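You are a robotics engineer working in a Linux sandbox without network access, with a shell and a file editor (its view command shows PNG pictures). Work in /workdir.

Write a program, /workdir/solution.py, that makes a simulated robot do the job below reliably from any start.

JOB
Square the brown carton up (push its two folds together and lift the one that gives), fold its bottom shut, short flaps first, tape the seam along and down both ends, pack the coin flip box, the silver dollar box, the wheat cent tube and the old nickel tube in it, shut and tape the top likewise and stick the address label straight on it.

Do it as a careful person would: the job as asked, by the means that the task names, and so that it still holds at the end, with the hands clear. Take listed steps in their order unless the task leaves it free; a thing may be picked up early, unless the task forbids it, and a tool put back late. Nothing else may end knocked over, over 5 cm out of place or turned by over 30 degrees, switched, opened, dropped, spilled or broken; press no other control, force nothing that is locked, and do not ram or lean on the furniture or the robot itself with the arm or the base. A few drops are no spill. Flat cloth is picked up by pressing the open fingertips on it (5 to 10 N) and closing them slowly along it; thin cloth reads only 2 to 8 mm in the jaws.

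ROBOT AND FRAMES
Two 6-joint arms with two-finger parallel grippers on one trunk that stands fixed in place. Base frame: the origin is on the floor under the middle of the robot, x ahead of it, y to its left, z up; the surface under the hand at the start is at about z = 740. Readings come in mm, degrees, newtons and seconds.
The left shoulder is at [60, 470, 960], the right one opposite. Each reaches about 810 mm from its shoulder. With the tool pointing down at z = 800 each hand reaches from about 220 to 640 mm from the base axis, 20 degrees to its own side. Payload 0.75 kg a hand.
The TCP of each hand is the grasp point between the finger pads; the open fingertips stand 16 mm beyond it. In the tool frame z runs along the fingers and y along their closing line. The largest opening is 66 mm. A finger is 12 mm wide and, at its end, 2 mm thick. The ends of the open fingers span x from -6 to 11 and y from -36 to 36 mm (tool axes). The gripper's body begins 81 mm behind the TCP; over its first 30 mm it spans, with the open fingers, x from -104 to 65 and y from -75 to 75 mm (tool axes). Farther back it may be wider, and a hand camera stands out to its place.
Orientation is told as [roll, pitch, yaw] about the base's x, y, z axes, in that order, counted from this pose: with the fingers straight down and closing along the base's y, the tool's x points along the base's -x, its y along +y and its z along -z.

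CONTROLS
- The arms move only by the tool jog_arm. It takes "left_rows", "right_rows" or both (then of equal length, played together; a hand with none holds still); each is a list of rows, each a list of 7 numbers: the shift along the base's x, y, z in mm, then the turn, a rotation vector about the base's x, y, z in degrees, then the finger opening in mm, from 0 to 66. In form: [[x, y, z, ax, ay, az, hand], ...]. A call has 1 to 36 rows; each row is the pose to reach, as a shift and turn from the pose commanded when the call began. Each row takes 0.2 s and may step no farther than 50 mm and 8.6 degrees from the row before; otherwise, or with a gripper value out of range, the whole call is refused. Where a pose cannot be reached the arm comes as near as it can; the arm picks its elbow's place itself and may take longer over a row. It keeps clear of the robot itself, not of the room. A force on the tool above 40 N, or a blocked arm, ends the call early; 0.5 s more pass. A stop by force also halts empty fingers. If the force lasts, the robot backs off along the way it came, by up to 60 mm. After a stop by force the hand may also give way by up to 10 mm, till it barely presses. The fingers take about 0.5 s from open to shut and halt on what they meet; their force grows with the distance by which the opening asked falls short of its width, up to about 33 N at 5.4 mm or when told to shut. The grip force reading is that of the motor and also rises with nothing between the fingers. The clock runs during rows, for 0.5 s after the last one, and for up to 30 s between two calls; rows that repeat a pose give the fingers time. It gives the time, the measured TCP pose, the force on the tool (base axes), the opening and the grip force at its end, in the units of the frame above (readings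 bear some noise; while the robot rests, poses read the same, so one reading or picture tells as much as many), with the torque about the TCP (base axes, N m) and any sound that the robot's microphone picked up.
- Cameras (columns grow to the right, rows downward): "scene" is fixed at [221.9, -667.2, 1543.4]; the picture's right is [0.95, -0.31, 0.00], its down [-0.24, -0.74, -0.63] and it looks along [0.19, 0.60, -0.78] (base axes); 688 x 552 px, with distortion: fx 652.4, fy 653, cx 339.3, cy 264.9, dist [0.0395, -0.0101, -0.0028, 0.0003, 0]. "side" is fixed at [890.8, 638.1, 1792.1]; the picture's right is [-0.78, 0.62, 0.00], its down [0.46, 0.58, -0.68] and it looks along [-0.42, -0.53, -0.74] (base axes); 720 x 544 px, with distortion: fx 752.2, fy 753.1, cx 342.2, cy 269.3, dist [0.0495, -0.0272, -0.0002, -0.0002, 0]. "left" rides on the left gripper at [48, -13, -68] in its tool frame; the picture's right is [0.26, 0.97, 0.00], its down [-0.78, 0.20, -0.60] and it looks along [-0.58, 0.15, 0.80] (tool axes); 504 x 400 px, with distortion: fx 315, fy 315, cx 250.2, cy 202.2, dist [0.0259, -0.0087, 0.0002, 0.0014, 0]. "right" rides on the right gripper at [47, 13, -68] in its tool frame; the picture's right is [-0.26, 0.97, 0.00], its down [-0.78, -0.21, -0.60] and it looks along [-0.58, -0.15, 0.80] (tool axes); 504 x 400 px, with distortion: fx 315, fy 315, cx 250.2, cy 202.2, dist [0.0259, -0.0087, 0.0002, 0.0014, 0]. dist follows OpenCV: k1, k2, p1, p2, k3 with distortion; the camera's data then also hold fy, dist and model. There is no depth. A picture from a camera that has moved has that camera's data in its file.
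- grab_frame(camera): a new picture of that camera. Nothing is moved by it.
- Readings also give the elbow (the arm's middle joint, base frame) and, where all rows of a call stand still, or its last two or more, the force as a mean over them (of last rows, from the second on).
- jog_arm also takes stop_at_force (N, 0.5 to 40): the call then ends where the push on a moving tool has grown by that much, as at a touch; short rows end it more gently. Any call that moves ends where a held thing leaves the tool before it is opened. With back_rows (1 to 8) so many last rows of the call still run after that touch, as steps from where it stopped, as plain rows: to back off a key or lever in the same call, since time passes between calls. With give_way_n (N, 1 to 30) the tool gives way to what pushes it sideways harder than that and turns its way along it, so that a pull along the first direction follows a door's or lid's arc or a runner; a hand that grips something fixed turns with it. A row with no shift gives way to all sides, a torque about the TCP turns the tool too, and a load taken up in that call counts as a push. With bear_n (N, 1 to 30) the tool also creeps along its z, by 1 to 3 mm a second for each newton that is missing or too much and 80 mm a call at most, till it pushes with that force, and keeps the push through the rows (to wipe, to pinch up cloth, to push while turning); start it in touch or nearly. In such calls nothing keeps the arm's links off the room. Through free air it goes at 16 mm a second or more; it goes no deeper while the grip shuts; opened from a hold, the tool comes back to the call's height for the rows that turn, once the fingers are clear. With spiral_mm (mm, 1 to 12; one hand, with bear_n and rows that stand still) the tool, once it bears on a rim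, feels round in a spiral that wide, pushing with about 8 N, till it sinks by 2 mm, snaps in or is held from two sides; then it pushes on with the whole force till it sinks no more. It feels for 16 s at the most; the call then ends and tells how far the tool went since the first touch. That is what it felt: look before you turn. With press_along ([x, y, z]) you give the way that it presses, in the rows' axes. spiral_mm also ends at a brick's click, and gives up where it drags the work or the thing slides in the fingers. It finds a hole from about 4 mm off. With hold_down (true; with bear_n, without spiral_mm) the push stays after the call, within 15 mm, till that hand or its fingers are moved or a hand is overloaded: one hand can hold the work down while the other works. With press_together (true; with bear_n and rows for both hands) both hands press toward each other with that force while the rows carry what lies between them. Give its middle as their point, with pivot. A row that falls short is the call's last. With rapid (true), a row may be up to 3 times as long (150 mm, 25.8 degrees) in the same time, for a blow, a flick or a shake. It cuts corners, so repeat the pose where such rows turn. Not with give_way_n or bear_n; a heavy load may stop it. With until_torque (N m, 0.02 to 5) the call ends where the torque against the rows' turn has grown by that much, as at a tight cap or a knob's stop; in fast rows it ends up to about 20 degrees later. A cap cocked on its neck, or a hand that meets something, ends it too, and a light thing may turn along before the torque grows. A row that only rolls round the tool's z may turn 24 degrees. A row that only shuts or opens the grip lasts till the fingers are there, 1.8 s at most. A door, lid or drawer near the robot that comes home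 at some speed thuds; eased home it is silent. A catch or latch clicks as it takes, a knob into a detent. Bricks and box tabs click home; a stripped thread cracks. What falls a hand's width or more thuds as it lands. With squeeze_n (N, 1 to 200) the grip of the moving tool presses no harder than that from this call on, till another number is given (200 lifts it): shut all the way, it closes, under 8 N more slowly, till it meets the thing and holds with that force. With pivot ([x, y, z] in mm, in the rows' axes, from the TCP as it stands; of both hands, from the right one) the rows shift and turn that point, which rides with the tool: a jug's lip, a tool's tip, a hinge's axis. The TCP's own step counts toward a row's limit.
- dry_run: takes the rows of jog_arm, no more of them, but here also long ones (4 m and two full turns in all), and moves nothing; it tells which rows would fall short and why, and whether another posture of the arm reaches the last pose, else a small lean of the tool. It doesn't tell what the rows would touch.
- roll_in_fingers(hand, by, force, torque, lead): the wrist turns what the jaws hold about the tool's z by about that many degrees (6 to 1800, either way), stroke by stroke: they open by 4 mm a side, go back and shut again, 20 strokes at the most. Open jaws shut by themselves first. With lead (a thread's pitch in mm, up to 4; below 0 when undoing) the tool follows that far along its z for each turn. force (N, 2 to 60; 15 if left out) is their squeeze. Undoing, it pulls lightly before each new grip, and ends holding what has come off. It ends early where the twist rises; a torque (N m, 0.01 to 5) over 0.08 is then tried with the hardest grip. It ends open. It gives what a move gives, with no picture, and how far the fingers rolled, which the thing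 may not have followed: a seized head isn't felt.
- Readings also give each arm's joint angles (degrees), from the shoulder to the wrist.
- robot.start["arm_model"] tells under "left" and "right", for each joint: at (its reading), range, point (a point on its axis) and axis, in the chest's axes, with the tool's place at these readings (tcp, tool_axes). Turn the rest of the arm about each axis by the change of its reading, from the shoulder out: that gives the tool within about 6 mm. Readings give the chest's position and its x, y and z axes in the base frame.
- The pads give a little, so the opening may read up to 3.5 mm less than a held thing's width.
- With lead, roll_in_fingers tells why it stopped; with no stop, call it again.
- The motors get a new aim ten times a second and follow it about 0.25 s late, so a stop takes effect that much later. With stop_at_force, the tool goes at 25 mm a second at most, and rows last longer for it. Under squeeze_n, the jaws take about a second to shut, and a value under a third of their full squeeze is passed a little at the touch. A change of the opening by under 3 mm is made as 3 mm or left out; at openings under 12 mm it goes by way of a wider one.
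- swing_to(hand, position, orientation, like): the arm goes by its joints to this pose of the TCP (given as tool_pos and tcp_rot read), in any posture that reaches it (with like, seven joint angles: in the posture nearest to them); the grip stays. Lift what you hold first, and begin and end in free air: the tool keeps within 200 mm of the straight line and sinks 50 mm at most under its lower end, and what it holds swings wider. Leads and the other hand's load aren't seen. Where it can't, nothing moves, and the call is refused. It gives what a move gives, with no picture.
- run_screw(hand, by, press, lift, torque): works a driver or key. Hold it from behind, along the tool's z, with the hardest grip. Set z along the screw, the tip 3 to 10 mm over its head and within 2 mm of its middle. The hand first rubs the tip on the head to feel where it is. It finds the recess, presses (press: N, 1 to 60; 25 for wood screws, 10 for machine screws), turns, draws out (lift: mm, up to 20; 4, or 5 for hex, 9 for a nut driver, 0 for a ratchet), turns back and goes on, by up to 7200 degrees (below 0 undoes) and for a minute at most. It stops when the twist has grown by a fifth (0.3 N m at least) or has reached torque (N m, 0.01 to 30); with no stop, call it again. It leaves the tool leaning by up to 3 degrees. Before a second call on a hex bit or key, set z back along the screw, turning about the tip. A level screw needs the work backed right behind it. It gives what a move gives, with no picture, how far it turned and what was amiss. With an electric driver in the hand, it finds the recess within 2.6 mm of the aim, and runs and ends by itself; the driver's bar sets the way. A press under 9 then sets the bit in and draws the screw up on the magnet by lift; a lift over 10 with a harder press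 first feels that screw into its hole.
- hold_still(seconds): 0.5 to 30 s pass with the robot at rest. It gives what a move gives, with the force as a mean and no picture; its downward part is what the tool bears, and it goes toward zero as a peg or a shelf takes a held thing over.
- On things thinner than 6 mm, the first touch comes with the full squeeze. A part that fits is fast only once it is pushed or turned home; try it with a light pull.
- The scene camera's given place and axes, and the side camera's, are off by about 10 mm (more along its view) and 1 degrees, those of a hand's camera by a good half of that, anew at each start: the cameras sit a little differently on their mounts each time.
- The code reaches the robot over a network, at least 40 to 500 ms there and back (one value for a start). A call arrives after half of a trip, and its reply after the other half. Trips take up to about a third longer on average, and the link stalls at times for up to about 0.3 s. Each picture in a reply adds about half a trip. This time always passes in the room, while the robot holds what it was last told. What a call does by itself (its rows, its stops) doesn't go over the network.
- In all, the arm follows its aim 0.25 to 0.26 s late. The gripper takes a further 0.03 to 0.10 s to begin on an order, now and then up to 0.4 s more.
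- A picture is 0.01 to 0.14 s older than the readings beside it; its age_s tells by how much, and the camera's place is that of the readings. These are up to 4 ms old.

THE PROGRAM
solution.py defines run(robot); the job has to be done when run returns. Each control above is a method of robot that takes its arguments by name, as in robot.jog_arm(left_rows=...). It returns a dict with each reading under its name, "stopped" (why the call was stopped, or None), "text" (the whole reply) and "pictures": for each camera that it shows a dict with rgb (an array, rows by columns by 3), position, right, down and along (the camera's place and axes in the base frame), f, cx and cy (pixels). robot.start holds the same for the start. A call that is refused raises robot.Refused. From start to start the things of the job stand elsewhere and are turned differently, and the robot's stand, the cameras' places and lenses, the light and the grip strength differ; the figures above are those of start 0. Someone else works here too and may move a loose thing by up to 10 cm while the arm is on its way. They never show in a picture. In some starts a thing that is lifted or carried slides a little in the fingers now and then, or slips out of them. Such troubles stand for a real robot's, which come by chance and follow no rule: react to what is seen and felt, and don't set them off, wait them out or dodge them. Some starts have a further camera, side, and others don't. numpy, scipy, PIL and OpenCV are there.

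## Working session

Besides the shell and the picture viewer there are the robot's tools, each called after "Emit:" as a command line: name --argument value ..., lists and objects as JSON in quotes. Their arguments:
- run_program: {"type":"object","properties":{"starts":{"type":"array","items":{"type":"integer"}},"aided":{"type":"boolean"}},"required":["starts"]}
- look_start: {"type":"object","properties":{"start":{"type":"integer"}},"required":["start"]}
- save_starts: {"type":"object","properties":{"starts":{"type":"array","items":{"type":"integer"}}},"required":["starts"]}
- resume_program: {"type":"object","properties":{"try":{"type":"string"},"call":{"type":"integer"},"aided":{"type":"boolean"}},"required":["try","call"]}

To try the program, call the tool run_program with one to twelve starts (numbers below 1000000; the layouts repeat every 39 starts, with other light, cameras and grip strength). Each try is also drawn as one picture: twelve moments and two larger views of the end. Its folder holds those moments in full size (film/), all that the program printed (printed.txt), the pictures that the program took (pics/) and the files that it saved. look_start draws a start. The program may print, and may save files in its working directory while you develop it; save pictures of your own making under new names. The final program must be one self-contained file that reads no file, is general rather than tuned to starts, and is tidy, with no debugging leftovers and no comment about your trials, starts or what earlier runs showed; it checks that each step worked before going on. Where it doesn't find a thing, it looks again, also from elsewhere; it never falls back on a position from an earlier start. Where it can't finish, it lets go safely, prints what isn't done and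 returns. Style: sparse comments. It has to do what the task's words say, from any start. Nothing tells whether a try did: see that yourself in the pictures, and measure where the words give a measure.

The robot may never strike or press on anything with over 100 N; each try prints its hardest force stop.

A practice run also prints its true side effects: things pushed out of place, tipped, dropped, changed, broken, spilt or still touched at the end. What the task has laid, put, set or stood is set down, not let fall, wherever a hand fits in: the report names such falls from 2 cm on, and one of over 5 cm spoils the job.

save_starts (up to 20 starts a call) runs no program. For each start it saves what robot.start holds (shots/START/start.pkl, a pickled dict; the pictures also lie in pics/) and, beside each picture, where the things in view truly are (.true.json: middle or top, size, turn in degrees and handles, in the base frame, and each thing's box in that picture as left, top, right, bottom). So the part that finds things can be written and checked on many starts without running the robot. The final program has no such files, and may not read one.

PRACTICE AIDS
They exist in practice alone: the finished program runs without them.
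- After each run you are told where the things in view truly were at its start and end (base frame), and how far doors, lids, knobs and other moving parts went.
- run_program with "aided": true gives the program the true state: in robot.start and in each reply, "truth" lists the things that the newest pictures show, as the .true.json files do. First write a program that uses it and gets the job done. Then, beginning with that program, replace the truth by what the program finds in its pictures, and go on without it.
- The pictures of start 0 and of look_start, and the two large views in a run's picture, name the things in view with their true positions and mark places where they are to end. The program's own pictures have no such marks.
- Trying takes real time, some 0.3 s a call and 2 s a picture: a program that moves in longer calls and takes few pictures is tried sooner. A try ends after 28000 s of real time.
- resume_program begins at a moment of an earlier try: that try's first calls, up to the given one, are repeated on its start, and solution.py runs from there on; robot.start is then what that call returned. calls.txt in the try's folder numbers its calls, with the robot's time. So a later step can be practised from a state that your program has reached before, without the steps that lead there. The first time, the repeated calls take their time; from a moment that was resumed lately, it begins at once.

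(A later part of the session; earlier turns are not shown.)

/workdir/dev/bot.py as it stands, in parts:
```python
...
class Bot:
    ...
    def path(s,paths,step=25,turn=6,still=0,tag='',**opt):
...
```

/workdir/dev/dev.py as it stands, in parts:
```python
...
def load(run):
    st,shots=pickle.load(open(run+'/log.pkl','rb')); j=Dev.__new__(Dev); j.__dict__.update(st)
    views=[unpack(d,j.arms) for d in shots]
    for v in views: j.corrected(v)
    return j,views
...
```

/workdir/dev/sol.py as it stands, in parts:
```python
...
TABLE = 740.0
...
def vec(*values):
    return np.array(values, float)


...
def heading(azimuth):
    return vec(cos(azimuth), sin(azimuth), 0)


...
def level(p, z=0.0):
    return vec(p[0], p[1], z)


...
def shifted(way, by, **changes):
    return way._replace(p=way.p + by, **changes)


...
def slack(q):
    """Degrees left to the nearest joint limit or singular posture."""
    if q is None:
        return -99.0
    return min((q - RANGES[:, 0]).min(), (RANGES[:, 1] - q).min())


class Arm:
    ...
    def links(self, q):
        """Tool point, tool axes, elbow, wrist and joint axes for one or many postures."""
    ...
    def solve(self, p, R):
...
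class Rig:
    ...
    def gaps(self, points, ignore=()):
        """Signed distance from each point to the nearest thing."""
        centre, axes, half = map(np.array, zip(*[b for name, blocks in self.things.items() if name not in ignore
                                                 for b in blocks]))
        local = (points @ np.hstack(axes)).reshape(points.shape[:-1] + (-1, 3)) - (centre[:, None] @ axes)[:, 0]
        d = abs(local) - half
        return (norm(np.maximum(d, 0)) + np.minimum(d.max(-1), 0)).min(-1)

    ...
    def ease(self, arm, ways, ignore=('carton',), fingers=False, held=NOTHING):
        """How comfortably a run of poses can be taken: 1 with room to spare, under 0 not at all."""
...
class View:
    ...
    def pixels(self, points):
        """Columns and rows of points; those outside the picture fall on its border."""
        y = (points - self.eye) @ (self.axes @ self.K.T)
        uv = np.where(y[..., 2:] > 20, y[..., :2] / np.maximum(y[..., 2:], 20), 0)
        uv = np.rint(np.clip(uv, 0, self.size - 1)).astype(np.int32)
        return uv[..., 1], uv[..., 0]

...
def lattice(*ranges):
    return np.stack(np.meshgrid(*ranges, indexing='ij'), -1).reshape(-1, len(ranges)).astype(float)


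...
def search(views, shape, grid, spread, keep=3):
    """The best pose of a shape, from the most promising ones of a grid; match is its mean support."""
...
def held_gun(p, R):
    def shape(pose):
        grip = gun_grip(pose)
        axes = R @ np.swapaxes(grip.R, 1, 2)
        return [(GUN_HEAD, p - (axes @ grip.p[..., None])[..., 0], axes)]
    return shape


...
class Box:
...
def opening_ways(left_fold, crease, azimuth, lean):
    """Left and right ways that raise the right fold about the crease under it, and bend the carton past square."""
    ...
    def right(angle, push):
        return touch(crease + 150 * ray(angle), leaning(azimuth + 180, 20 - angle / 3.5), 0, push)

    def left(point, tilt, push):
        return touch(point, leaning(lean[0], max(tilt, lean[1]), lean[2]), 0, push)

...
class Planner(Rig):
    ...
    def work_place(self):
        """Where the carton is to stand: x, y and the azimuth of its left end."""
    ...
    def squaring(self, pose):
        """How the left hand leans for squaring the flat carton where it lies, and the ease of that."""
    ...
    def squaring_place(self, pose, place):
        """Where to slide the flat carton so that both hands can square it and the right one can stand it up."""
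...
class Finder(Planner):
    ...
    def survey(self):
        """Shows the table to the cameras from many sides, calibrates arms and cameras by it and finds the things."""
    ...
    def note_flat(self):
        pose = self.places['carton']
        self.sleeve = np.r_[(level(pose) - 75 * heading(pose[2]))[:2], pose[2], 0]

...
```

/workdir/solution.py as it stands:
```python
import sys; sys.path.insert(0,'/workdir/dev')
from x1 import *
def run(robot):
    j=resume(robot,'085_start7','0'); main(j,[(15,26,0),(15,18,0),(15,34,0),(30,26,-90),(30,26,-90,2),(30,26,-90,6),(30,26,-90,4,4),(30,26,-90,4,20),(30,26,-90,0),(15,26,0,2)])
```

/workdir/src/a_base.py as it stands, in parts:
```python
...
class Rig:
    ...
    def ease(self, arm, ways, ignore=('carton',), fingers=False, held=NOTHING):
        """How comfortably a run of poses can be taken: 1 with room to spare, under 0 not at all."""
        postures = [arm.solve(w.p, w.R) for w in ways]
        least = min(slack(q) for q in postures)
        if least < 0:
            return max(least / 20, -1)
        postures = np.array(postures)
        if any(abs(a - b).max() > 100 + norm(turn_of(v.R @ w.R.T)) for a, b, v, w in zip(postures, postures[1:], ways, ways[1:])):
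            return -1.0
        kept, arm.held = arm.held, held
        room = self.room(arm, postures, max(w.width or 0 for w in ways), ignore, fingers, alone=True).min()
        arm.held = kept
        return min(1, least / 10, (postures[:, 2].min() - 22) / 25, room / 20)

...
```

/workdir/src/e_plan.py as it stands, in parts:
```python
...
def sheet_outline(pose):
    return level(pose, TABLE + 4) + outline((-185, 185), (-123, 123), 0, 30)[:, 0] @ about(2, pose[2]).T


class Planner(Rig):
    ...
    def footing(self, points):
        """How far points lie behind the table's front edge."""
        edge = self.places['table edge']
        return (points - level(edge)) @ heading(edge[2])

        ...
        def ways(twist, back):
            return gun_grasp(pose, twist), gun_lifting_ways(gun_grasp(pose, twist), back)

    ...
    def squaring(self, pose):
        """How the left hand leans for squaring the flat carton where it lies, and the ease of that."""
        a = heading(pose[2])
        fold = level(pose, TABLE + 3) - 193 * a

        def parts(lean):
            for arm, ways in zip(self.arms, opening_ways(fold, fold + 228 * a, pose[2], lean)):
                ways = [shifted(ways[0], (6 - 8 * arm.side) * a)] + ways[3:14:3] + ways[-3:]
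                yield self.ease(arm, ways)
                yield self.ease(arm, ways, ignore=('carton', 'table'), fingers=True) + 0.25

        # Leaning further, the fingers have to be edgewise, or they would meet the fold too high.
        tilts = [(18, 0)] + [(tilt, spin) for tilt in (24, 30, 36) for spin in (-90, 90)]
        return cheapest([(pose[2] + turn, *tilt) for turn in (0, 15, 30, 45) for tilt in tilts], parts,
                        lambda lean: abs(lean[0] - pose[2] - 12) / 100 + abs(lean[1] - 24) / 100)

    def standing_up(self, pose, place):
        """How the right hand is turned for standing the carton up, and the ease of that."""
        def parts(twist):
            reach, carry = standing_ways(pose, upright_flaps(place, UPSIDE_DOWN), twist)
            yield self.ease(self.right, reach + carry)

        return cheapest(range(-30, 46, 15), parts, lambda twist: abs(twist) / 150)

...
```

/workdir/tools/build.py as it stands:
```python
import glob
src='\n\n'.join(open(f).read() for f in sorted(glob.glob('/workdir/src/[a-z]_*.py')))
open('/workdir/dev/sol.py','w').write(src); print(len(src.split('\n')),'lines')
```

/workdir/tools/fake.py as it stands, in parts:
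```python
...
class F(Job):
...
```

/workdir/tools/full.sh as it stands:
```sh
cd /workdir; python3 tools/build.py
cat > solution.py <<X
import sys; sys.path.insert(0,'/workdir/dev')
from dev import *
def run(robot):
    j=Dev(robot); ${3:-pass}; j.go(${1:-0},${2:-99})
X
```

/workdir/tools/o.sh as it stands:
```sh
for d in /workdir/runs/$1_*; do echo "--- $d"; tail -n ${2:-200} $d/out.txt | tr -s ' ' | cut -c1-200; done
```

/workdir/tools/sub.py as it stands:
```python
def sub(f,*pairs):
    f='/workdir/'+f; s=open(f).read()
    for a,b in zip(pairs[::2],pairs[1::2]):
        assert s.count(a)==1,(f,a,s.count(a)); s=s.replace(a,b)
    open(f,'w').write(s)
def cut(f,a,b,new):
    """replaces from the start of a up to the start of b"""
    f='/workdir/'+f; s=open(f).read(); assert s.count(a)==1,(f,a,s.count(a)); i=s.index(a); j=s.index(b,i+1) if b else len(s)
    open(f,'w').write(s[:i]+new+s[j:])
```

```bash
cd /workdir && sed -n 1866,1870p dev/sol.py && cat > /tmp/t2.py <<'E'
import sys; sys.argv=['x','-1']
src=open('/workdir/tools/fake.py').read().split('for n in map')[0]
exec(src)
J=F(2); J.survey(); J.place=J.work_place()[0]; J.note_flat()
pose=J.places['carton']; print(pose, J.squaring_place(pose,J.place))
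pose=J.squaring_place(pose,J.place)[0]
lean,e=J.squaring(pose); print(lean,e)
a=heading(pose[2]); fold=level(pose,TABLE+3)-193*a
for w in opening_ways(fold,fold+228*a,pose[2],lean)[0]: print(J.left.solve(w.p,w.R))
for turn in (0,15,30,45):
  for tilt in [(18, 0)] + [(tilt, spin) for tilt in (24, 30, 36) for spin in (-90, 90)]:
    ws=opening_ways(fold,fold+228*a,pose[2],(pose[2]+turn,*tilt))[0]
    print(turn,tilt,round(J.ease(J.left,ws),2),round(J.ease(J.left,ws,ignore=('carton','table'),fingers=True),2),[round(slack(J.left.solve(w.p,w.R))) for w in ws[3:]])
E
python3 /tmp/t2.py
```

```text
            raise Failed('neither fold gives')
        runs = opening_ways(left.tip, crease, pose[2], lean)
        self.move_both({arm: run[6:14] for arm, run in zip(self.arms, runs)}, step=12, rest=5)
        self.move_both({arm: run[14:] for arm, run in zip(self.arms, runs)}, step=12)
        self.sleeve = np.r_[(crease - 110 * a)[:2], pose[2], 90]
[ 430.4 -283.   -92. ] (array([ 340.4, -253. ,  -92. ]), np.float64(-0.04604417875252551))
(np.float64(-47.0), 24, -90) 0.730039522335719
[ -64.5   50.3   73.    12.6   34.3 -116.5]
[ -64.5   50.3   73.    12.6   34.3 -116.5]
[ -64.5   50.3   73.    12.6   34.3 -116.5]
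[ -64.5   50.3   73.    12.6   34.3 -116.5]
[ -64.5   50.3   73.    12.6   34.3 -116.5]
[ -64.5   50.3   73.    12.6   34.3 -116.5]
[ -64.5   50.3   73.    12.6   34.3 -116.5]
[ -64.6   47.9   72.8   11.8   36.9 -115.6]
[ -65.2   44.6   74.7   14.    35.7 -117.7]
[ -66.4   40.8   81.4   25.2   26.5 -128.9]
[ -67.3   39.    87.    45.1   19.1 -148.8]
[-68.   38.7  91.6  77.   15.9 179.1]
[ -69.6   36.6   85.7   63.4   19.5 -166.7]
[ -71.9   40.5   68.6   45.4   28.2 -147.4]
[ -69.5   36.6   84.9   58.8   20.  -162.1]
[-68.   38.7  91.6  77.   15.9 179.1]
[ -66.8   42.2   89.8   59.7   15.2 -163.8]
[ -66.2   46.    87.    48.2   15.7 -152.5]
[ -65.4   43.7   91.1   52.8   14.1 -156.6]
[ -63.9   29.8   97.    32.7   19.3 -134.7]
0 (18, 0) 0.47 -0.59 [16, 16, 16, 16, 20, 24, 27, 26, 24, 26, 28, 26, 24, 23, 22, 22, 28]
0 (24, -90) 0.29 -0.44 [19, 19, 19, 19, 21, 24, 27, 25, 24, 26, 28, 26, 24, 23, 22, 22, 28]
0 (24, 90) -0.07 -0.07 [17, 17, 17, 17, 20, 23, 23, 8, -1, 0, 18, 3, -1, -1, 4, 1, 10]
0 (30, -90) 0.29 -0.44 [20, 20, 20, 20, 23, 25, 27, 25, 24, 26, 28, 26, 24, 23, 22, 22, 28]
0 (30, 90) -0.07 -0.07 [19, 19, 19, 19, 22, 24, 23, 8, -1, 0, 18, 3, -1, -1, 4, 1, 10]
0 (36, -90) 0.11 -0.44 [21, 21, 21, 21, 24, 26, 28, 25, 24, 26, 28, 26, 24, 23, 22, 22, 28]
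0 (36, 90) -0.07 -0.07 [9, 9, 9, 9, 13, 18, 21, 8, -1, 0, 18, 3, -1, -1, 4, 1, 10]
15 (18, 0) 0.89 -0.56 [18, 18, 18, 18, 22, 26, 19, 12, 9, 10, 14, 10, 9, 9, 9, 9, 16]
15 (24, -90) 0.62 -0.11 [20, 20, 20, 20, 23, 26, 20, 12, 9, 10, 15, 10, 9, 9, 9, 9, 16]
15 (24, 90) -0.21 -0.21 [20, 20, 20, 20, 22, 25, 20, 13, -4, 11, 16, 11, -4, 10, 10, 10, 17]
15 (30, -90) 0.62 -0.11 [18, 18, 18, 18, 21, 24, 20, 12, 9, 10, 15, 10, 9, 9, 9, 9, 16]
15 (30, 90) -0.21 -0.21 [19, 19, 19, 19, 22, 25, 20, 13, -4, 11, 16, 11, -4, 10, 10, 10, 17]
15 (36, -90) 0.47 -0.11 [11, 11, 11, 11, 13, 16, 18, 12, 9, 10, 15, 10, 9, 9, 9, 9, 16]
15 (36, 90) -0.21 -0.21 [12, 12, 12, 12, 14, 17, 19, 13, -4, 11, 16, 11, -4, 10, 10, 10, 17]
30 (18, 0) -0.27 -0.27 [18, 18, 18, 18, 23, 26, 15, 4, -5, -2, 9, 0, -5, -2, 1, -1, 8]
30 (24, -90) -0.26 -0.26 [21, 21, 21, 21, 23, 26, 16, 5, -5, 0, 10, 1, -5, -1, 2, 0, 9]
30 (24, 90) -0.28 -0.28 [20, 20, 20, 20, 23, 26, 16, 5, -6, -1, 10, 1, -6, -1, 2, 0, 9]
30 (30, -90) -0.26 -0.26 [15, 15, 15, 15, 18, 21, 16, 5, -5, 0, 10, 1, -5, -1, 2, 0, 9]
30 (30, 90) -0.28 -0.28 [15, 15, 15, 15, 18, 21, 16, 5, -6, -1, 10, 1, -6, -1, 2, 0, 9]
30 (36, -90) -0.26 -0.26 [5, 5, 5, 5, 7, 11, 14, 5, -5, 0, 10, 1, -5, -1, 2, 0, 9]
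30 (36, 90) -0.28 -0.28 [5, 5, 5, 5, 7, 11, 14, 5, -6, -1, 10, 1, -6, -1, 2, 0, 9]
45 (18, 0) 0.72 0.05 [18, 18, 18, 18, 22, 26, 19, 12, 9, 13, 21, 13, 9, 8, 9, 7, 12]
45 (24, -90) -0.21 -0.21 [20, 20, 20, 20, 22, 25, 21, 13, -4, 8, 22, 13, -4, 9, 10, 8, 13]
45 (24, 90) 0.71 0.05 [20, 20, 20, 20, 23, 26, 20, 12, 9, 12, 21, 13, 9, 8, 9, 7, 12]
45 (30, -90) -0.21 -0.21 [19, 19, 19, 19, 21, 25, 21, 13, -4, 8, 22, 13, -4, 9, 10, 8, 13]
45 (30, 90) 0.71 0.05 [18, 18, 18, 18, 21, 24, 20, 12, 9, 12, 21, 13, 9, 8, 9, 7, 12]
45 (36, -90) -0.21 -0.21 [11, 11, 11, 11, 13, 16, 19, 13, -4, 8, 22, 13, -4, 9, 10, 8, 13]
45 (36, 90) 0.71 0.05 [10, 10, 10, 10, 12, 16, 18, 12, 9, 12, 21, 13, 9, 8, 9, 7, 12]
```

```bash
cd /workdir && python3 - <<'E'
import sys; sys.path.insert(0,'tools')
from sub import sub
sub('src/e_plan.py',"ways = [shifted(ways[0], (6 - 8 * arm.side) * a)] + ways[3:14:3] + ways[-3:]","ways = [shifted(ways[0], (6 - 8 * arm.side) * a)] + ways[3:7:3] + ways[9:14] + ways[-3:]")
E
python3 tools/build.py; cat >> /tmp/t2.py <<'E'
print('---')
pose=J.places['carton']
to=J.squaring_place(pose,J.place)[0]
a, t = heading(to[2]), heading(to[2] + 90)
on_the_way = np.array([sheet_outline(pose + k * (to - pose)) for k in (0.25, 0.5, 0.75, 1)])
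free = J.gaps(on_the_way, ('table', 'carton')).min(1)
print(to,free, [J.footing(level(to) + end * a - 25 * t) for end in (-195, 195)], J.squaring(to), J.standing_up(np.r_[(level(to) - 75 * a)[:2], to[2], 88], J.place), J.places)
E
python3 /tmp/t2.py | sed -n '/---/,$p'; timeout 500 python3 tools/fake.py 2 2>&1 | tail -30
```

```text
2295 lines
---
[ 400.4 -238.   -92. ] [ 1.9 14.8 24.6 13.6] [np.float64(166.00833669956495), np.float64(150.97791889541753)] ((np.float64(-62.0), 24, -90), np.float64(-0.0756592612663895)) (30, np.float64(0.8268794466201228)) {'carton': array([ 430.4, -283. ,  -92. ]), 'gun': array([ 345. , -588.3,   16.7]), 'feeder': array([543.,  27.,  15.]), 'leaflet': array([ 758.8, -160.8,    0.2]), 'board': array([387.,  80.,  93.]), 'old nickel tube': array([388.2,  58. , 183. , 748. ,  85. ,  28. ,  28. ]), 'wheat cent tube': array([391.3,  -1.9, 183. , 748. ,  85. ,  28. ,  28. ]), 'coin flip box': array([340.8, 139.7,  93. , 748. ,  70. ,  54. ,  40. ]), 'silver dollar box': array([432.7, 143.5,  93. , 748. ,  54. ,  54. ,  26. ]), 'table edge': array([216. ,   0. ,   0.2])}
2 ok 888 [ 443. -186.  127.] 0 (array([ 30.,  24., -90.]), -0.08) {'open_sheet>wheat c.l': -13, 'open_sheet>gun.r': -10, 'view_from>carton.lT': -16}
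```

```bash
cd /workdir && python3 - <<'E'
import sys; sys.path.insert(0,'tools')
from sub import sub
sub('src/e_plan.py',"for spin in (-90, 90)]","for spin in (-90, -72, 72, 90)]")
sub('src/e_plan.py',"lambda lean: abs(lean[0] - pose[2] - 12) / 100 + abs(lean[1] - 24) / 100)","lambda lean: abs(lean[0] - pose[2] - 12) / 100 + abs(lean[1] - 24) / 100 + (abs(lean[2]) == 72) / 10)")
E
python3 tools/build.py; time python3 /tmp/t2.py | sed -n '/---/,$p' | cut -c1-250; timeout 500 python3 tools/fake.py 2 2>&1 | tail -30
```

```text
2295 lines
---
[ 400.4 -238.   -92. ] [ 1.9 14.8 24.6 13.6] [np.float64(166.00833669956495), np.float64(150.97791889541753)] ((np.float64(-62.0), 24, -90), np.float64(-0.0756592612663895)) (30, np.float64(0.8268794466201228)) {'carton': array([ 430.4, -283. ,  -92.
2 ok 888 [ 443. -186.  127.] 0 (array([ 30.,  24., -90.]), -0.08) {'open_sheet>wheat c.l': -13, 'open_sheet>gun.r': -10, 'view_from>carton.lT': -16}
real	1m9.202s
user	1m9.330s
sys	0m0.040s
```

```bash
cd /workdir && cat > /tmp/t3.py <<'E'
import sys; sys.argv=['x','-1']
src=open('/workdir/tools/fake.py').read().split('for n in map')[0]
exec(src)
J=F(2); J.survey(); J.place=vec(443,-186,127); J.note_flat()
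pose=J.places['carton']
for to in ((340.4,-253,-92),(355.4,-253,-92),(355.4,-238,-92),(400.4,-238,-92),(415,-238,-92),(430,-253,-92),(430,-238,-92),(445,-253,-92)):
    to=vec(*to)
    a, t = heading(to[2]), heading(to[2] + 90)
    on_the_way = np.array([sheet_outline(pose + k * (to - pose)) for k in (0.25, 0.5, 0.75, 1)])
    free = J.gaps(on_the_way, ('table', 'carton')).min(1)
    print(to,free, J.gaps(sheet_outline(pose), ('table', 'carton')).min(),[round(J.footing(level(to) + end * a - 25 * t)) for end in (-195, 195)], J.squaring(to), J.standing_up(np.r_[(level(to) - 75 * a)[:2], to[2], 88], J.place))
E
python3 /tmp/t3.py | sed 's/np.float64//g'; ls shots/2/pics
```

```text
[ 340.4 -253.   -92. ] [ 2.6  6.4 20.  33. ] -1.1821960666759423 [106, 91] (((-47.0), 24, -72), (0.6395087836132863)) (-30, (-0.04604417875252551))
[ 355.4 -253.   -92. ] [ 1.5  4.2 16.8 29.3] -1.1821960666759423 [121, 106] (((-47.0), 24, -72), (0.054674943160442885)) (-30, (-0.04604417875252551))
[ 355.4 -238.   -92. ] [ 5.1 11.4 27.1 17.6] -1.1821960666759423 [121, 106] (((-47.0), 24, -72), (-0.07175625626340254)) (-30, (-0.04604417875252551))
[ 400.4 -238.   -92. ] [ 1.9 14.8 24.6 13.6] -1.1821960666759423 [166, 151] (((-62.0), 24, -90), (-0.07752661642048259)) (30, (0.8277525592545004))
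[ 415. -238.  -92.] [ 0.8 12.7 21.4 11.3] -1.1821960666759423 [181, 166] (((-92.0), 24, 90), (-0.21655617213345463)) (0, (0.9454312026432149))
[ 430. -253.  -92.] [ 2.1  5.3 12.2 19.6] -1.1821960666759423 [196, 181] (((-47.0), 24, -90), (-0.2811233185513231)) (0, (0.9454312026432149))
[ 430. -238.  -92.] [ 3.2 12.3 23.2 12.3] -1.1821960666759423 [196, 181] (((-92.0), 24, 90), (-0.2809389426636686)) (0, (0.9454312026432092))
[ 445. -253.  -92.] [ 4.9 11.1 17.2 23.3] -1.1821960666759423 [211, 196] (((-47.0), 24, -90), (-0.41319753928805203)) (0, (0.9454312026432092))
000_left.json
000_left.png
000_left.true.json
000_right.json
000_right.png
000_right.true.json
000_scene.json
000_scene.png
000_scene.true.json
000_side.json
000_side.png
000_side.true.json
```

```bash
cd /workdir && python3 - <<'E'
import sys; sys.path.insert(0,'tools')
from sub import sub
sub('src/a_base.py',"return max(least / 20, -1)","return max(least / 20 - 0.5, -1)")
E
sh tools/full.sh; cat solution.py
```

```text
2295 lines
import sys; sys.path.insert(0,'/workdir/dev')
from dev import *
def run(robot):
    j=Dev(robot); pass; j.go(0,99)
```

Emit:
run_program --starts '[41,44]' --aided true

```text
start 41: the program ran to its end; ended at 932 s after 366 calls; force stops 0; side effects: swap carton back bottom is still touched; swap carton front bottom is still touched; tape gun is still touched; picture: runs/088_start41/film.png
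truly, at the start (base frame, mm): brown carton middle [433.0, -208.0, 742.0], turned -92.0 degrees; coin flip box middle [340.0, 139.0, 768.0], turned 93.0 degrees; brown carton inside top [391.0, -207.0, 818.0], turned -92.0 degrees; silver dollar box middle [431.0, 145.0, 761.0], turned 93.0 degrees; wheat cent tube middle [391.0, -2.0, 762.0], turned 93.0 degrees; old nickel tube middle [388.0, 58.0, 762.0], turned 93.0 degrees; address label middle [543.0, 27.0, 815.0], turned -75.0 degrees; goods board middle [387.0, 80.0, 744.0], turned 93.0 degrees; brown carton left bottom flap middle [352.0, -171.0, 748.0], turned to 0.0 degrees (shut 90.0, open 0.0); brown carton front bottom flap middle [347.0, -206.0, 742.0], turned to 0.0 degrees (shut 90.0, open 0.0); brown carton left wall middle [434.0, -173.0, 748.0], turned to 2.0 degrees (shut 90.0, open 0.0); brown carton back bottom flap middle [343.0, -356.0, 751.0], turned to 0.0 degrees (shut 90.0, open 0.0); brown carton left top flap middle [517.0, -175.0, 748.0], turned to 0.0 degrees (shut 90.0, open 0.0); label feeder middle [569.0, 34.0, 777.0], turned -75.0 degrees; brown carton front top flap middle [520.0, -211.0, 742.0], turned to 0.0 degrees (shut 90.0, open 0.0); brown carton back wall middle [430.0, -358.0, 751.0], turned to 178.0 degrees (shut 90.0, open 0.0)
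truly, at the end (base frame, mm): brown carton middle [510.0, -144.0, 864.0], turned 124.0 degrees; coin flip box middle [341.0, 145.0, 768.0], turned 92.0 degrees; brown carton inside top [446.0, -187.0, 906.0], turned 124.0 degrees; silver dollar box middle [433.0, 148.0, 761.0], turned 91.0 degrees; wheat cent tube middle [384.0, 12.0, 762.0], turned 85.0 degrees; old nickel tube middle [387.0, 63.0, 762.0], turned 92.0 degrees; address label middle [543.0, 27.0, 815.0], turned -75.0 degrees; brown carton right bottom flap middle [402.0, -125.0, 908.0], turned to 90.1 degrees (shut 90.0, open 0.0); brown carton right wall middle [382.0, -93.0, 864.0], turned to 88.1 degrees (shut 90.0, open 0.0); red tape gun middle [597.0, -427.0, 1042.0], turned 131.0 degrees; brown carton back bottom flap middle [412.0, -205.0, 912.0], turned to 90.3 degrees (shut 90.0, open 0.0); brown carton front bottom flap middle [478.0, -165.0, 912.0], turned to 90.3 degrees (shut 90.0, open 0.0); brown carton back wall middle [380.0, -226.0, 864.0], turned to 91.9 degrees (shut 90.0, open 0.0); brown carton left bottom flap middle [487.0, -245.0, 908.0], turned to 90.2 degrees (shut 90.0, open 0.0); brown carton right top flap middle [382.0, -93.0, 781.0], turned to -0.0 degrees (shut 90.0, open 0.0); brown carton front top flap middle [509.0, -144.0, 778.0], turned to 1.2 degrees (shut 90.0, open 0.0)
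truly, parts that move: brown carton left bottom flap turns from 90 (shut) to 0 (open) degrees: 0 at the start, -1.6 to 152.7 on the way, 90.2 at the end; brown carton front bottom flap turns from 90 (shut) to 0 (open) degrees: 0 at the start, -0.6 to 90.3 on the way, 90.3 at the end; brown carton left wall turns from 90 (shut) to 0 (open) degrees: 2 at the start, 2 to 135 on the way, 88.2 at the end; brown carton back bottom flap turns from 90 (shut) to 0 (open) degrees: 0 at the start, -1.7 to 90.3 on the way, 90.3 at the end; brown carton left top flap turns from 90 (shut) to 0 (open) degrees: 0 at the start, 0 to 0 on the way, 0 at the end; brown carton front top flap turns from 90 (shut) to 0 (open) degrees: 0 at the start, 0 to 1.5 on the way, 1.2 at the end; brown carton back wall turns from 90 (shut) to 0 (open) degrees: 178 at the start, 45 to 178 on the way, 91.9 at the end; brown carton right bottom flap turns from 90 (shut) to 0 (open) degrees: -0 at the start, -2.6 to 154.6 on the way, 90.1 at the end

start 44: the program ran to its end; ended at 855 s after 401 calls; force stops 0; side effects: swap carton back bottom is still touched; swap carton front bottom is still touched; tape gun is still touched; picture: runs/088_start44/film.png
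truly, at the start (base frame, mm): brown carton middle [471.0, -133.0, 742.0], turned -94.0 degrees; coin flip box middle [474.0, 116.0, 768.0], turned -88.0 degrees; brown carton inside top [429.0, -130.0, 818.0], turned -94.0 degrees; silver dollar box middle [382.0, 113.0, 761.0], turned -88.0 degrees; wheat cent tube middle [426.0, 258.0, 762.0], turned -88.0 degrees; old nickel tube middle [428.0, 198.0, 762.0], turned -88.0 degrees; address label middle [570.0, 165.0, 815.0], turned -85.0 degrees; brown carton front bottom flap middle [385.0, -127.0, 742.0], turned to 0.0 degrees (shut 90.0, open 0.0); brown carton left bottom flap middle [392.0, -92.0, 748.0], turned to 0.0 degrees (shut 90.0, open 0.0); brown carton back bottom flap middle [374.0, -276.0, 751.0], turned to 0.0 degrees (shut 90.0, open 0.0); goods board middle [428.0, 176.0, 744.0], turned -88.0 degrees; brown carton left wall middle [474.0, -98.0, 748.0], turned to 2.0 degrees (shut 90.0, open 0.0); brown carton right bottom flap middle [375.0, -312.0, 744.0], turned to -0.0 degrees (shut 90.0, open 0.0); brown carton back wall middle [460.0, -283.0, 751.0], turned to 178.0 degrees (shut 90.0, open 0.0); brown carton right wall middle [458.0, -318.0, 744.0], turned to 2.0 degrees (shut 90.0, open 0.0); brown carton left top flap middle [556.0, -104.0, 748.0], turned to 0.0 degrees (shut 90.0, open 0.0)
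truly, at the end (base frame, mm): brown carton middle [500.0, -109.0, 864.0], turned 122.0 degrees; coin flip box middle [474.0, 116.0, 768.0], turned -88.0 degrees; brown carton inside top [435.0, -150.0, 906.0], turned 122.0 degrees; silver dollar box middle [382.0, 113.0, 761.0], turned -88.0 degrees; wheat cent tube middle [426.0, 258.0, 762.0], turned -88.0 degrees; old nickel tube middle [428.0, 198.0, 762.0], turned -88.0 degrees; address label middle [570.0, 165.0, 815.0], turned -85.0 degrees; brown carton right bottom flap middle [394.0, -86.0, 908.0], turned to 90.0 degrees (shut 90.0, open 0.0); red tape gun middle [581.0, -397.0, 1045.0], turned 126.0 degrees; brown carton right wall middle [375.0, -53.0, 864.0], turned to 87.9 degrees (shut 90.0, open 0.0); brown carton back bottom flap middle [399.0, -166.0, 912.0], turned to 90.3 degrees (shut 90.0, open 0.0); brown carton front bottom flap middle [468.0, -129.0, 912.0], turned to 90.3 degrees (shut 90.0, open 0.0); brown carton back wall middle [367.0, -186.0, 864.0], turned to 92.1 degrees (shut 90.0, open 0.0); brown carton left bottom flap middle [473.0, -210.0, 908.0], turned to 90.1 degrees (shut 90.0, open 0.0); brown carton front top flap middle [499.0, -110.0, 778.0], turned to 2.0 degrees (shut 90.0, open 0.0); brown carton left wall middle [492.0, -243.0, 864.0], turned to 87.9 degrees (shut 90.0, open 0.0)
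truly, parts that move: brown carton front bottom flap turns from 90 (shut) to 0 (open) degrees: 0 at the start, -0.1 to 90.3 on the way, 90.3 at the end; brown carton left bottom flap turns from 90 (shut) to 0 (open) degrees: 0 at the start, 0 to 155.4 on the way, 90.1 at the end; brown carton back bottom flap turns from 90 (shut) to 0 (open) degrees: 0 at the start, -1.6 to 90.3 on the way, 90.3 at the end; brown carton left wall turns from 90 (shut) to 0 (open) degrees: 2 at the start, 2 to 135 on the way, 87.9 at the end; brown carton right bottom flap turns from 90 (shut) to 0 (open) degrees: -0 at the start, -2.2 to 155.5 on the way, 90 at the end; brown carton back wall turns from 90 (shut) to 0 (open) degrees: 178 at the start, 45 to 178 on the way, 92.1 at the end; brown carton right wall turns from 90 (shut) to 0 (open) degrees: 2 at the start, 2 to 135 on the way, 87.9 at the end; brown carton left top flap turns from 90 (shut) to 0 (open) degrees: 0 at the start, 0 to 0.3 on the way, 0.1 at the end
```

```bash
cd /workdir && sh tools/o.sh 088
```

```text
--- /workdir/runs/088_start41
#48 table edge [220.5 -0. -0.1] m63 err 
#48 leaflet [ 634.6 -289.3 -4.4] m50 err [-6.8 -0.6 0.6] 
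#48 carton [ 426.1 -283.4 -91.7] m19 err [-4.3 -0.4 0.3] 
#48 gun [ 346.5 -585.3 17.2] m42 err [-4.5 0.7 1.2] 
#48 feeder [537.6 26.6 14.6] m47 err [-5.4 -0.4 -0.4] 
#48 board [381.3 79.2 92.9] m39 err [-5.7 -0.8 -0.1] 
#48 old nickel tube [382.9 57.1 183.4 746.9 85. 28. 28. ] m38 err [-5.1 -0.9 0.4 -1.1] 
#48 wheat cent tube [385.2 -2.7 3.5 745.6 85. 28. 28. ] m25 err [-5.8 -0.7 0.5 -2.4] 
#48 coin flip box [334.3 138.6 93.3 747.5 70. 54. 40. ] m48 err [-5.7 -0.4 0.3 -0.5] 
#48 silver dollar box [426. 143.7 93.3 747.4 54. 54. 26. ] m38 err [-5. -1.3 0.3 -0.6] 
SAVED 0 call 48 t 99.2 == 0 survey done, real 183
#53 carton [ 425.9 -283.4 -91.8] m20 err [-4.5 -0.4 0.2] 
#60 carton [ 398.3 -238.9 -91.8] m17 err [-6.1 -1. 0.2] 
#68 carton [ 397.5 -236.4 -91.8] m15 err [-6.9 1.5 0.2] 
 opened [ 8.4 -121. 125.2] [ 0.9 -4.5 11.7]
 TROUBLE go_on neither fold gives
#75 TEXT left hand out of reach, approached as far as the arm can: row 1 (row 1: the arm can't take that pose from this posture; short by 0.0 mm and 3.0 degrees)
#90 carton [ 395. -211.5 -89.6] m18 err [-7. -0.5 0.4] 
#90 sleeve [ 394.4 -136.5 -89.6 0. ] true m18 ([402.0, -136.0, 742.0], -90.0, 0) 2.0 178.0 2.0
#95 carton [ 395.2 -210.8 -89.6] m17 err 
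#102 carton [ 426.3 -237.1 -86.7] m19 err [-5.6 -0.2 0.3] 
#107 carton [ 426.9 -236.5 -86.4] m18 err [-5. 0.4 0.6] 
#114 carton [ 411.6 -250.2 -87. ] m19 err [-7.3 -0.3 0. ] 
#122 carton [ 410.7 -248. -87.3] m18 err [-8.3 1.9 -0.3] 
 opened [ 4.4 -86.5 123.3] [-0.6 0.5 -2.2]
#135 sleeve [ 413. -177.4 -87. 82.1] true m16 ([419.0, -177.0, 742.0], -87.0, 0) 81.2 98.8 81.2
#152 box [ 445.6 -197.1 126.3 98.1 -1.8 -2.5 0.5 -3.7] m22 true l0(1,-6,0) r0(4,-7,0) n0(3,-5,0) f0(3,-8,0)
SAVED 1 call 152 t 460.3 == 1 square_up done, real 620
#171 box [ 440.6 -187.1 126.8 92.5 -3.6 62.7 0.3 -2.9] m24 true l-1(1,-6,0) r64(4,-6,0) n-0(3,-4,0) f0(2,-8,0)
#182 box [ 441.5 -186.3 126.1 92.8 73.9 63.1 -0.1 -2.8] m26 true l76(1,-6,0) r64(4,-6,0) n-1(3,-4,0) f0(2,-8,0)
#192 box [ 446.4 -194.5 126.1 92.5 60.9 96.9 -0. -2.8] m26 true l64(1,-6,0) r98(4,-7,0) n-1(3,-4,0) f-0(2,-8,0)
#196 STOP stopped in row 7 (right hand): the held thing left the tool; the commanded pose is now the measured one
#203 box [ 438.8 -185.9 125.4 92.7 90.7 89.9 -0.1 -3.2] m25 true l93(1,-7,0) r91(4,-6,0) n-1(3,-5,0) f-0(2,-9,0)
#231 box [ 438.7 -188.4 125. 92.6 91.2 92.5 88.4 88.8] m26 true l90(-1,-9,0) r90(2,-6,0) n90(1,-5,0) f90(0,-10,0)
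#236 gun [ 346.2 -592.4 11. ] m44 err [-4.8 0.6 -0. ] 
 grip r 21.8 10.5N grip r 21.7 25.3N gun in hand [24.9 44.2] 21.707317
 true gun tilt (88, 0)
 TROUBLE present_gun the tape gun sits askew in the fingers
#255 gun [ 347.9 -590.3 10. ] m44 err [-5.1 -0.3 0. ] 
#260 gun [ 347.9 -590.1 9.9] m43 err [-5.1 -0.1 -0.1] 
 grip r 21.8 10.1N grip r 21.7 25.8N gun in hand [25.1 42.4] 21.295082
 true gun tilt (88, 0)
 TROUBLE present_gun the tape gun sits askew in the fingers
#279 gun [ 347.7 -592. 10.5] m43 err [-5.3 0. -0.5] 
#284 gun [ 347.7 -592.1 10.5] m42 err [-5.3 -0.1 -0.5] 
 grip r 22.1 10.1N grip r 21.7 25.7N gun in hand [22.6 43.7] 22.390244
 true gun tilt (88, 0)
 TROUBLE present_gun the tape gun sits askew in the fingers
#303 gun [ 353.3 -590.3 10.3] m46 err [-4.7 0.7 0.3] 
#308 gun [ 352.5 -590.8 10.4] m43 err [-5.5 0.2 0.4] 
 grip r 22.0 10.2N grip r 21.7 25.2N gun in hand [23.4 43.9] 22.325203
 true gun tilt (88, 0)
 TROUBLE present_gun the tape gun sits askew in the fingers
#327 gun [ 350.6 -593.3 10.4] m44 err [-5.4 -0.3 -0.6] 
#332 gun [ 350.9 -593.1 10.6] m43 err [-5.1 -0.1 -0.4] 
 grip r 22.0 10.0N grip r 21.7 26.0N gun in hand [23.4 43.7] 21.609756
 true gun tilt (88, 0)
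 TROUBLE present_gun the tape gun sits askew in the fingers
#351 gun [ 351. -593.2 10.8] m44 err [-6. -0.2 -0.2] 
#356 gun [ 350.5 -593.3 10.5] m43 err [-6.5 -0.3 -0.5] 
 grip r 22.0 10.0N grip r 21.7 25.4N gun in hand [23.4 43. ] 22.528456
 true gun tilt (87, 0)
 TROUBLE present_gun the tape gun sits askew in the fingers
ev.py", line 83, in go
 t0=time.time(); step(); s.save(str(i)); say(f'== {i} {step.__name__} done, real {time.time()-t0:.0f}')
 ~~~~^^
 File "/workdir/dev/sol.py", line 2092, in close
 shares = self.tape_shares() if self.tape(not held) or held else (0, 0, 0)
 ~~~~~~~~~^^^^^^^^^^
 File "/workdir/dev/sol.py", line 2074, in tape
 grip = self.attempt(self.present_gun, tries=6, arms=[right])
 File "/workdir/dev/sol.py", line 1769, in attempt
 return step(*arguments)
 File "/workdir/dev/sol.py", line 2068, in present_gun
 raise Failed('the tape gun sits askew in the fingers')
sol.Failed: the tape gun sits askew in the fingers

doubts [] times {'swing_to': [10.0, 12.0, 10.0, 0.0], 'jog_arm': [225.0, 884.0, 920.0, 495.0], 'grab_frame': [131.0, 128.0, 0.0, 0.0]}
--- /workdir/runs/088_start44
#48 table edge [270.3 0.6 -0. ] m45 err 
#48 leaflet [ 693.6 -187.2 2.3] m46 err [-7.5 -0.8 0.3] 
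#48 carton [ 460.7 -207.7 -94. ] m17 err [-5. 0.1 -0. ] 
#48 gun [ 387. -482.9 -8. ] m39 err [-4. 2.1 -0. ] 
#48 feeder [564. 164.3 5.1] m43 err [-6. -0.7 0.1] 
#48 board [423.1 175.8 91.9] m30 err [-4.9 -0.2 -0.1] 
#48 old nickel tube [422.7 197.8 180.1 746.7 85. 28. 28. ] m29 err [-5.3 -0.2 -1.9 -1.3] 
#48 wheat cent tube [420.7 258.1 1.3 746. 85. 28. 28. ] m20 err [-5.3 0.1 -0.7 -2. ] 
#48 coin flip box [468.8 115.7 92.2 747.4 70. 54. 40. ] m44 err [-5.2 -0.3 0.2 -0.6] 
#48 silver dollar box [376.3 113. 91.9 745.8 54. 54. 26. ] m39 err [-5.7 -0. -0.1 -2.2] 
SAVED 0 call 48 t 87.8 == 0 survey done, real 172
#53 carton [ 462.1 -207.7 -95. ] m16 err [-3.7 0.1 -1. ] 
#60 carton [ 434.8 -207.1 -94.6] m19 err [-5.6 0.6 0.4] 
#68 carton [ 434.5 -206.2 -94.7] m15 err [-5.9 1.5 0.3] 
 opened [ 6.7 -126. 126.7] [-1.8 -1.2 -1.7]
 TROUBLE go_on neither fold gives
#90 carton [ 438.8 -186.3 -95.5] m18 err [-3.6 0.4 -0.5] 
#90 sleeve [ 446. -111.7 -95.5 0. ] true m18 ([449.0, -112.0, 742.0], -95.0, 0) 2.0 178.0 2.0
#95 carton [ 435.4 -186.5 -94.4] m18 err [-7.1 0.2 0.6] 
#102 carton [ 436.9 -200.7 -95.3] m19 err [-7.2 0.9 0.7] 
#110 carton [ 437.9 -199.1 -95.5] m15 err [-6.3 2.5 0.5] 
 opened [ 3.9 -127.1 124.7] [-0.3 0.1 -1.7]
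 TROUBLE go_on neither fold gives
#132 carton [ 439.6 -178.3 -95.4] m18 err [-5.9 0.4 -0.4] 
#132 sleeve [ 446.6 -103.7 -95.4 0. ] true m18 ([452.0, -104.0, 742.0], -95.0, 0) 2.0 178.0 2.0
#137 carton [ 438.6 -178. -95. ] m17 err [-6.9 0.7 -0. ] 
#144 carton [ 411.9 -192.9 -96.1] m18 err [-5. 0.6 0.9] 
#152 carton [ 411.6 -193.4 -95.4] m14 err [-5.3 0. 1.6] 
 opened [ -6.6 -86.3 125.4] [ 1. 2.3 -1.5]
#165 sleeve [ 421. -117.5 -93.3 83. ] true m22 ([428.0, -118.0, 742.0], -94.0, 0) 81.4 98.6 81.4
#182 box [ 433.2 -162.1 126. 98.3 -2.6 0.4 -0.8 -3. ] m22 true l0(2,-5,0) r0(7,-6,0) n0(5,-4,0) f0(4,-8,0)
SAVED 1 call 182 t 428.5 == 1 square_up done, real 467
#203 box [ 428. -151.9 126.3 93.3 -3.7 62.4 -2. -2.5] m26 true l-1(2,-5,0) r64(7,-5,0) n-0(5,-3,0) f0(3,-6,0)
#214 box [ 428.7 -149. 124.6 92.2 61.6 62.5 -2.8 -1.2] m29 true l63(3,-3,0) r64(6,-5,0) n-1(5,-2,0) f-0(4,-6,0)
#218 STOP stopped in row 6 (right hand): the held thing left the tool; the commanded pose is now the measured one
#225 box [ 422.2 -139.2 124.1 92.2 80.1 62.5 -2.3 -1.6] m29 true l82(2,-4,0) r64(6,-6,0) n-1(4,-3,0) f-0(4,-6,0)
#229 STOP stopped in row 6 (right hand): the held thing left the tool; the commanded pose is now the measured one
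#236 box [ 427.1 -149. 124.3 92. 80.1 96.7 -2.1 -1.7] m30 true l81(3,-4,0) r98(6,-5,0) n-1(5,-3,0) f-0(4,-6,0)
#266 box [ 426.2 -149.5 121.9 92.4 90.4 129.2 87.7 86. ] m25 true l90(0,-8,0) r90(4,-6,0) n90(3,-5,0) f90(1,-9,0)
#271 gun [ 389.2 -483.9 -5.6] m31 err [-1.8 1.1 2.4] 
 grip r 23.2 9.5N grip r 21.8 23.3N gun in hand [27.7 44.2] 10.315789
 true gun tilt (88, 0)
 TROUBLE present_gun the tape gun sits askew in the fingers
#290 gun [ 399.4 -473.9 -14.3] m33 err [-1.6 3.1 1.7] 
#295 gun [ 398.7 -474. -14.3] m34 err [-2.3 3. 1.7] 
 grip r 22.5 9.3N grip r 21.8 24.0N gun in hand [28.6 48.5] 10.908695
 true gun tilt (94, 0)
 TROUBLE present_gun the tape gun sits askew in the fingers
#314 gun [ 392. -474. -14.7] m35 err [-3. 3. 1.3] 
#319 gun [ 392.1 -475.1 -14. ] m34 err [-2.9 1.9 2. ] 
 grip r 22.0 9.6N grip r 21.8 23.8N gun in hand [-4.8 48.4] 8.068826
 true gun tilt (93, 0)
 TROUBLE present_gun the tape gun sits askew in the fingers
#338 gun [ 394.6 -473.7 -14.3] m34 err [-2.4 3.3 1.7] 
#343 gun [ 394.8 -473.8 -14.2] m34 err [-2.2 3.2 1.8] 
 grip r 21.8 9.4N grip r 21.8 23.3N gun in hand [31.5 44.2] 10.256039
 true gun tilt (88, 0)
 TROUBLE present_gun the tape gun sits askew in the fingers
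#362 gun [ 395.6 -472.4 -14.9] m34 err [-2.4 2.6 1.1] 
#367 gun [ 395.4 -473. -14.3] m34 err [-2.6 2. 1.7] 
 grip r 22.5 9.4N grip r 21.8 24.0N gun in hand [30.5 49.3] 10.288794
 true gun tilt (94, 0)
 TROUBLE present_gun the tape gun sits askew in the fingers
#386 gun [ 393. -472.5 -14.3] m34 err [-2. 2.5 1.7] 
#391 gun [ 393.1 -472.5 -14.3] m35 err [-1.9 2.5 1.7] 
 grip r 22.3 9.3N grip r 21.8 23.7N gun in hand [31.3 44. ] 10.235577
 true gun tilt (88, 0)
 TROUBLE present_gun the tape gun sits askew in the fingers
ev.py", line 83, in go
 t0=time.time(); step(); s.save(str(i)); say(f'== {i} {step.__name__} done, real {time.time()-t0:.0f}')
 ~~~~^^
 File "/workdir/dev/sol.py", line 2092, in close
 shares = self.tape_shares() if self.tape(not held) or held else (0, 0, 0)
 ~~~~~~~~~^^^^^^^^^^
 File "/workdir/dev/sol.py", line 2074, in tape
 grip = self.attempt(self.present_gun, tries=6, arms=[right])
 File "/workdir/dev/sol.py", line 1769, in attempt
 return step(*arguments)
 File "/workdir/dev/sol.py", line 2068, in present_gun
 raise Failed('the tape gun sits askew in the fingers')
sol.Failed: the tape gun sits askew in the fingers

doubts [] times {'swing_to': [13.0, 12.0, 11.0, 0.0], 'jog_arm': [249.0, 923.0, 844.0, 539.0], 'grab_frame': [139.0, 108.0, 0.0, 0.0]}
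```

```bash
cd /workdir && grep -h "gun in hand" -A1 runs/08[0-7]*/out.txt | tr -s ' ' | cut -c1-150 | head -40; grep -n "def held_gun" -B22 -A16 src/c_fit.py; cat tools/shots.py
```

```text
 gun in hand [-13.7 30.9] 5.5652175
 TROUBLE present_gun the tape gun sits askew in the fingers
--
 gun in hand [2.1 2.7] 20.696833
 heard 5 0
--
 gun in hand [17.7 29.8] 7.796078
 TROUBLE present_gun the tape gun sits askew in the fingers
--
 gun in hand [25.4 41.3] 14.747082
 TROUBLE present_gun the tape gun sits askew in the fingers
--
 gun in hand [-5.4 32.4] 29.722008
 TROUBLE present_gun the tape gun sits askew in the fingers
--
 gun in hand [-6.2 38.2] 29.681103
 TROUBLE present_gun the tape gun sits askew in the fingers
--
 gun in hand [22.5 40. ] 21.21875
 TROUBLE present_gun the tape gun sits askew in the fingers
--
 gun in hand [22.2 40.9] 10.023346
 TROUBLE present_gun the tape gun sits askew in the fingers
--
 gun in hand [-9.7 50.1] 16.794703
 true gun {'n': 268, 'centre': [570.0, -427.0, 1043.0], 'yaw': 100.0, 'tilt': 99, 'handles': [[573.0, -469.0, 1129.0]]} 268
--
 gun in hand [-6.4 49. ] 17.635761
 true gun {'n': 320, 'centre': [565.0, -428.0, 1042.0], 'yaw': 100.0, 'tilt': 98, 'handles': [[568.0, -470.0, 1128.0]]} 320
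--
 gun in hand [-10.6 50.5] 18.526667
 true gun {'n': 372, 'centre': [569.0, -427.0, 1043.0], 'yaw': 100.0, 'tilt': 99, 'handles': [[571.0, -469.0, 1128.0]]} 372
--
 gun in hand [-5.2 48.8] 18.352942
 true gun {'n': 424, 'centre': [569.0, -428.0, 1043.0], 'yaw': 101.0, 'tilt': 98, 'handles': [[573.0, -469.0, 1129.0]]} 424
--
 grip r 22.0 10.6N grip r 21.9 24.7N gun in hand [-9. 46.5] 20.308943
 true gun tilt (93, 0)
--
 grip r 22.1 10.7N grip r 21.8 32.6N gun in hand [-9.3 47.9] 13.345971
135-    return coloured(handle._replace(dots=np.vstack([handle.dots] + rims)),
136-                    red=np.vstack([lattice(range(-45, 70, 12), [0], [14]), circle(hub, 26, 8)[:, 0]]),
137-                    orange=circle(hub, 47, 10)[:, 0], black=[ROLLER + 25 * Z])
138-
139-
140-def gun_head():
141-    """The roll, the roller and the tape between them."""
142-    hub, edges = vec(128, 24, 0), []
143-    for side in (-24 * Z, 24 * Z):
144-        edges += [circle(hub + side, 55, 36)[24:], circle(ROLLER + side, 13.5, 12),
145-                  line(vec(177, 49, 0) + side, vec(221, -38, 0) + side, pitch=10)]
146-    edges += [line(rim - 24 * Z, rim + 24 * Z, pitch=5) for rim in (ROLLER + 13.5 * heading(a) for a in (35, 215, 280))]
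147-    tape = np.vstack([circle(hub, 55, 36)[27::2, 0], circle(ROLLER, 13.5, 12)[9:, 0]])
148-    return coloured(Part(np.vstack(edges)), orange=np.vstack([tape + z * Z for z in (-20, 0, 20)]),
149-                    black=circle(ROLLER + 25 * Z, 7, 8)[:, 0])
150-
151-
152-def gun_grip(pose):
153-    """The tool in the gun's axes, once the gun has slid along its handle and dipped in the fingers."""
154-    return Way(GUN_GRIP.p + pose[..., :1] * X, about(1, -pose[..., 1]) @ GUN_GRIP.R)
155-
156-
157:def held_gun(p, R):
158-    def shape(pose):
159-        grip = gun_grip(pose)
160-        axes = R @ np.swapaxes(grip.R, 1, 2)
161-        return [(GUN_HEAD, p - (axes @ grip.p[..., None])[..., 0], axes)]
162-    return shape
163-
164-
165-def label_feeder():
166-    """Its origin is under the middle of the label, x points into the feeder."""
167-    body = cuboid((-22, 85), (-60, 60), (0, 75), 20)
168-    return coloured(body._replace(dots=np.vstack([body.dots, outline((-57, 57), (-38, 38), 75, 5)])),
169-                    white=lattice((-52, -25, 0, 25, 52), (-34, 34), [75]),
170-                    black=np.vstack([lattice((-20, 10, 40, 70), (-49, 49), [75]), lattice([70], (-20, 20), [75])]))
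171-
172-
173-def parcel(size, **spots):
"""shots.py run n1 n2 ...: montage of logged pictures"""
import sys; sys.path.insert(0,'/workdir/dev')
import os; os.chdir('/tmp')
from dev import *
ims=[]
for arg in sys.argv[1:]:
    if 'start' in arg: S=pickle.load(open(f'/workdir/runs/{arg}/log.pkl','rb'))[1]; continue
    n,*crop=arg.split(':'); d=min(S,key=lambda d:abs(d['n']-int(n))); im=cv2.imdecode(d['rgb'],1)
    if crop: x,y,w=map(int,crop[0].split(',')); im=im[y:y+w*4//5,x:x+w]
    im=cv2.resize(im,(500,400),interpolation=cv2.INTER_CUBIC); cv2.putText(im,f"{d['n']} {d['name']}",(4,14),0,.5,(255,255,0),1); ims.append(im)
while len(ims)%3: ims.append(0*ims[0])
cv2.imwrite('/workdir/v/a.jpg',np.vstack([np.hstack(ims[i:i+3]) for i in range(0,len(ims),3)])[...,::-1])
```

```bash
cd /workdir && python3 - <<'E'
import pickle
for r in ('088_start41','088_start44'):
    S=pickle.load(open(f'/workdir/runs/{r}/log.pkl','rb'),) if 0 else None
E
cat > /tmp/g1.py <<'E'
import sys; sys.path.insert(0,'/workdir/dev')
import os; os.chdir('/tmp')
from dev import *
ims=[]
for run in ('088_start41','088_start44','085_start7'):
    j,V=load('/workdir/runs/'+run)
    done=0
    for a,b in zip(V,V[1:]):
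        if a.name=='left' and b.name=='scene' and b.n==a.n+1 and any(t['name']=='red tape gun' and t['centre'][2]>900 for t in (a.truth or [])+(b.truth or [])):
            q=a.postures[j.right]+j.right.offset
            p,R=j.right.links(q)[:2]
            t=[t for t in (a.truth or [])+(b.truth or []) if t['name']=='red tape gun'][0]
            f=search([a,b],held_gun(p,R),lattice(range(-35, 26, 5), range(10, 66, 2)), (3, 1.2))
            print(run,a.n,f.pose,f.match,'handle in tool',(vec(*t['handles'][0])-p)@R,'centre',(vec(*t['centre'])-p)@R)
            if not done:
                for v in (a,b):
                    im=v.rgb.copy()
                    for part,o,ax in held_gun(p,R)(f.pose[None]):
                        pts=o[0]+part.dots[:,0]@ax[0].T
                        r,c=v.pixels(pts)
                        for y,x in zip(r,c): im[y,x]=(0,255,0)
                    ims.append(cv2.resize(im,(600,480)))
                done=1
cv2.imwrite('/workdir/v/a.jpg',np.vstack([np.hstack(ims[0::2]),np.hstack(ims[1::2])])[...,::-1])
E
python3 /tmp/g1.py; grep -n "GUN_GRIP\|^ROLLER" src/*.py
```

```text
src/c_fit.py:154:    return Way(GUN_GRIP.p + pose[..., :1] * X, about(1, -pose[..., 1]) @ GUN_GRIP.R)
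src/c_fit.py:253:ROLLER = vec(233, -31.5, 0)
src/c_fit.py:254:GUN_GRIP = Way(vec(53, 0, 0), leaning(0, 0, 180))  # the tool in the gun's axes
src/d_ways.py:198:    return Way(level(pose, 769) + about(2, pose[2]) @ GUN_GRIP.p, about(2, pose[2] + twist) @ GUN_GRIP.R, 50)Traceback (most recent call last):
  File "/tmp/g1.py", line 10, in <module>
    q=a.postures[j.right]+j.right.offset
      ~~~~~~~~~~~~~~~~~~~^~~~~~~~~~~~~~~
ValueError: setting an array element with a sequence. The requested array has an inhomogeneous shape after 1 dimensions. The detected shape was (2,) + inhomogeneous part.
```

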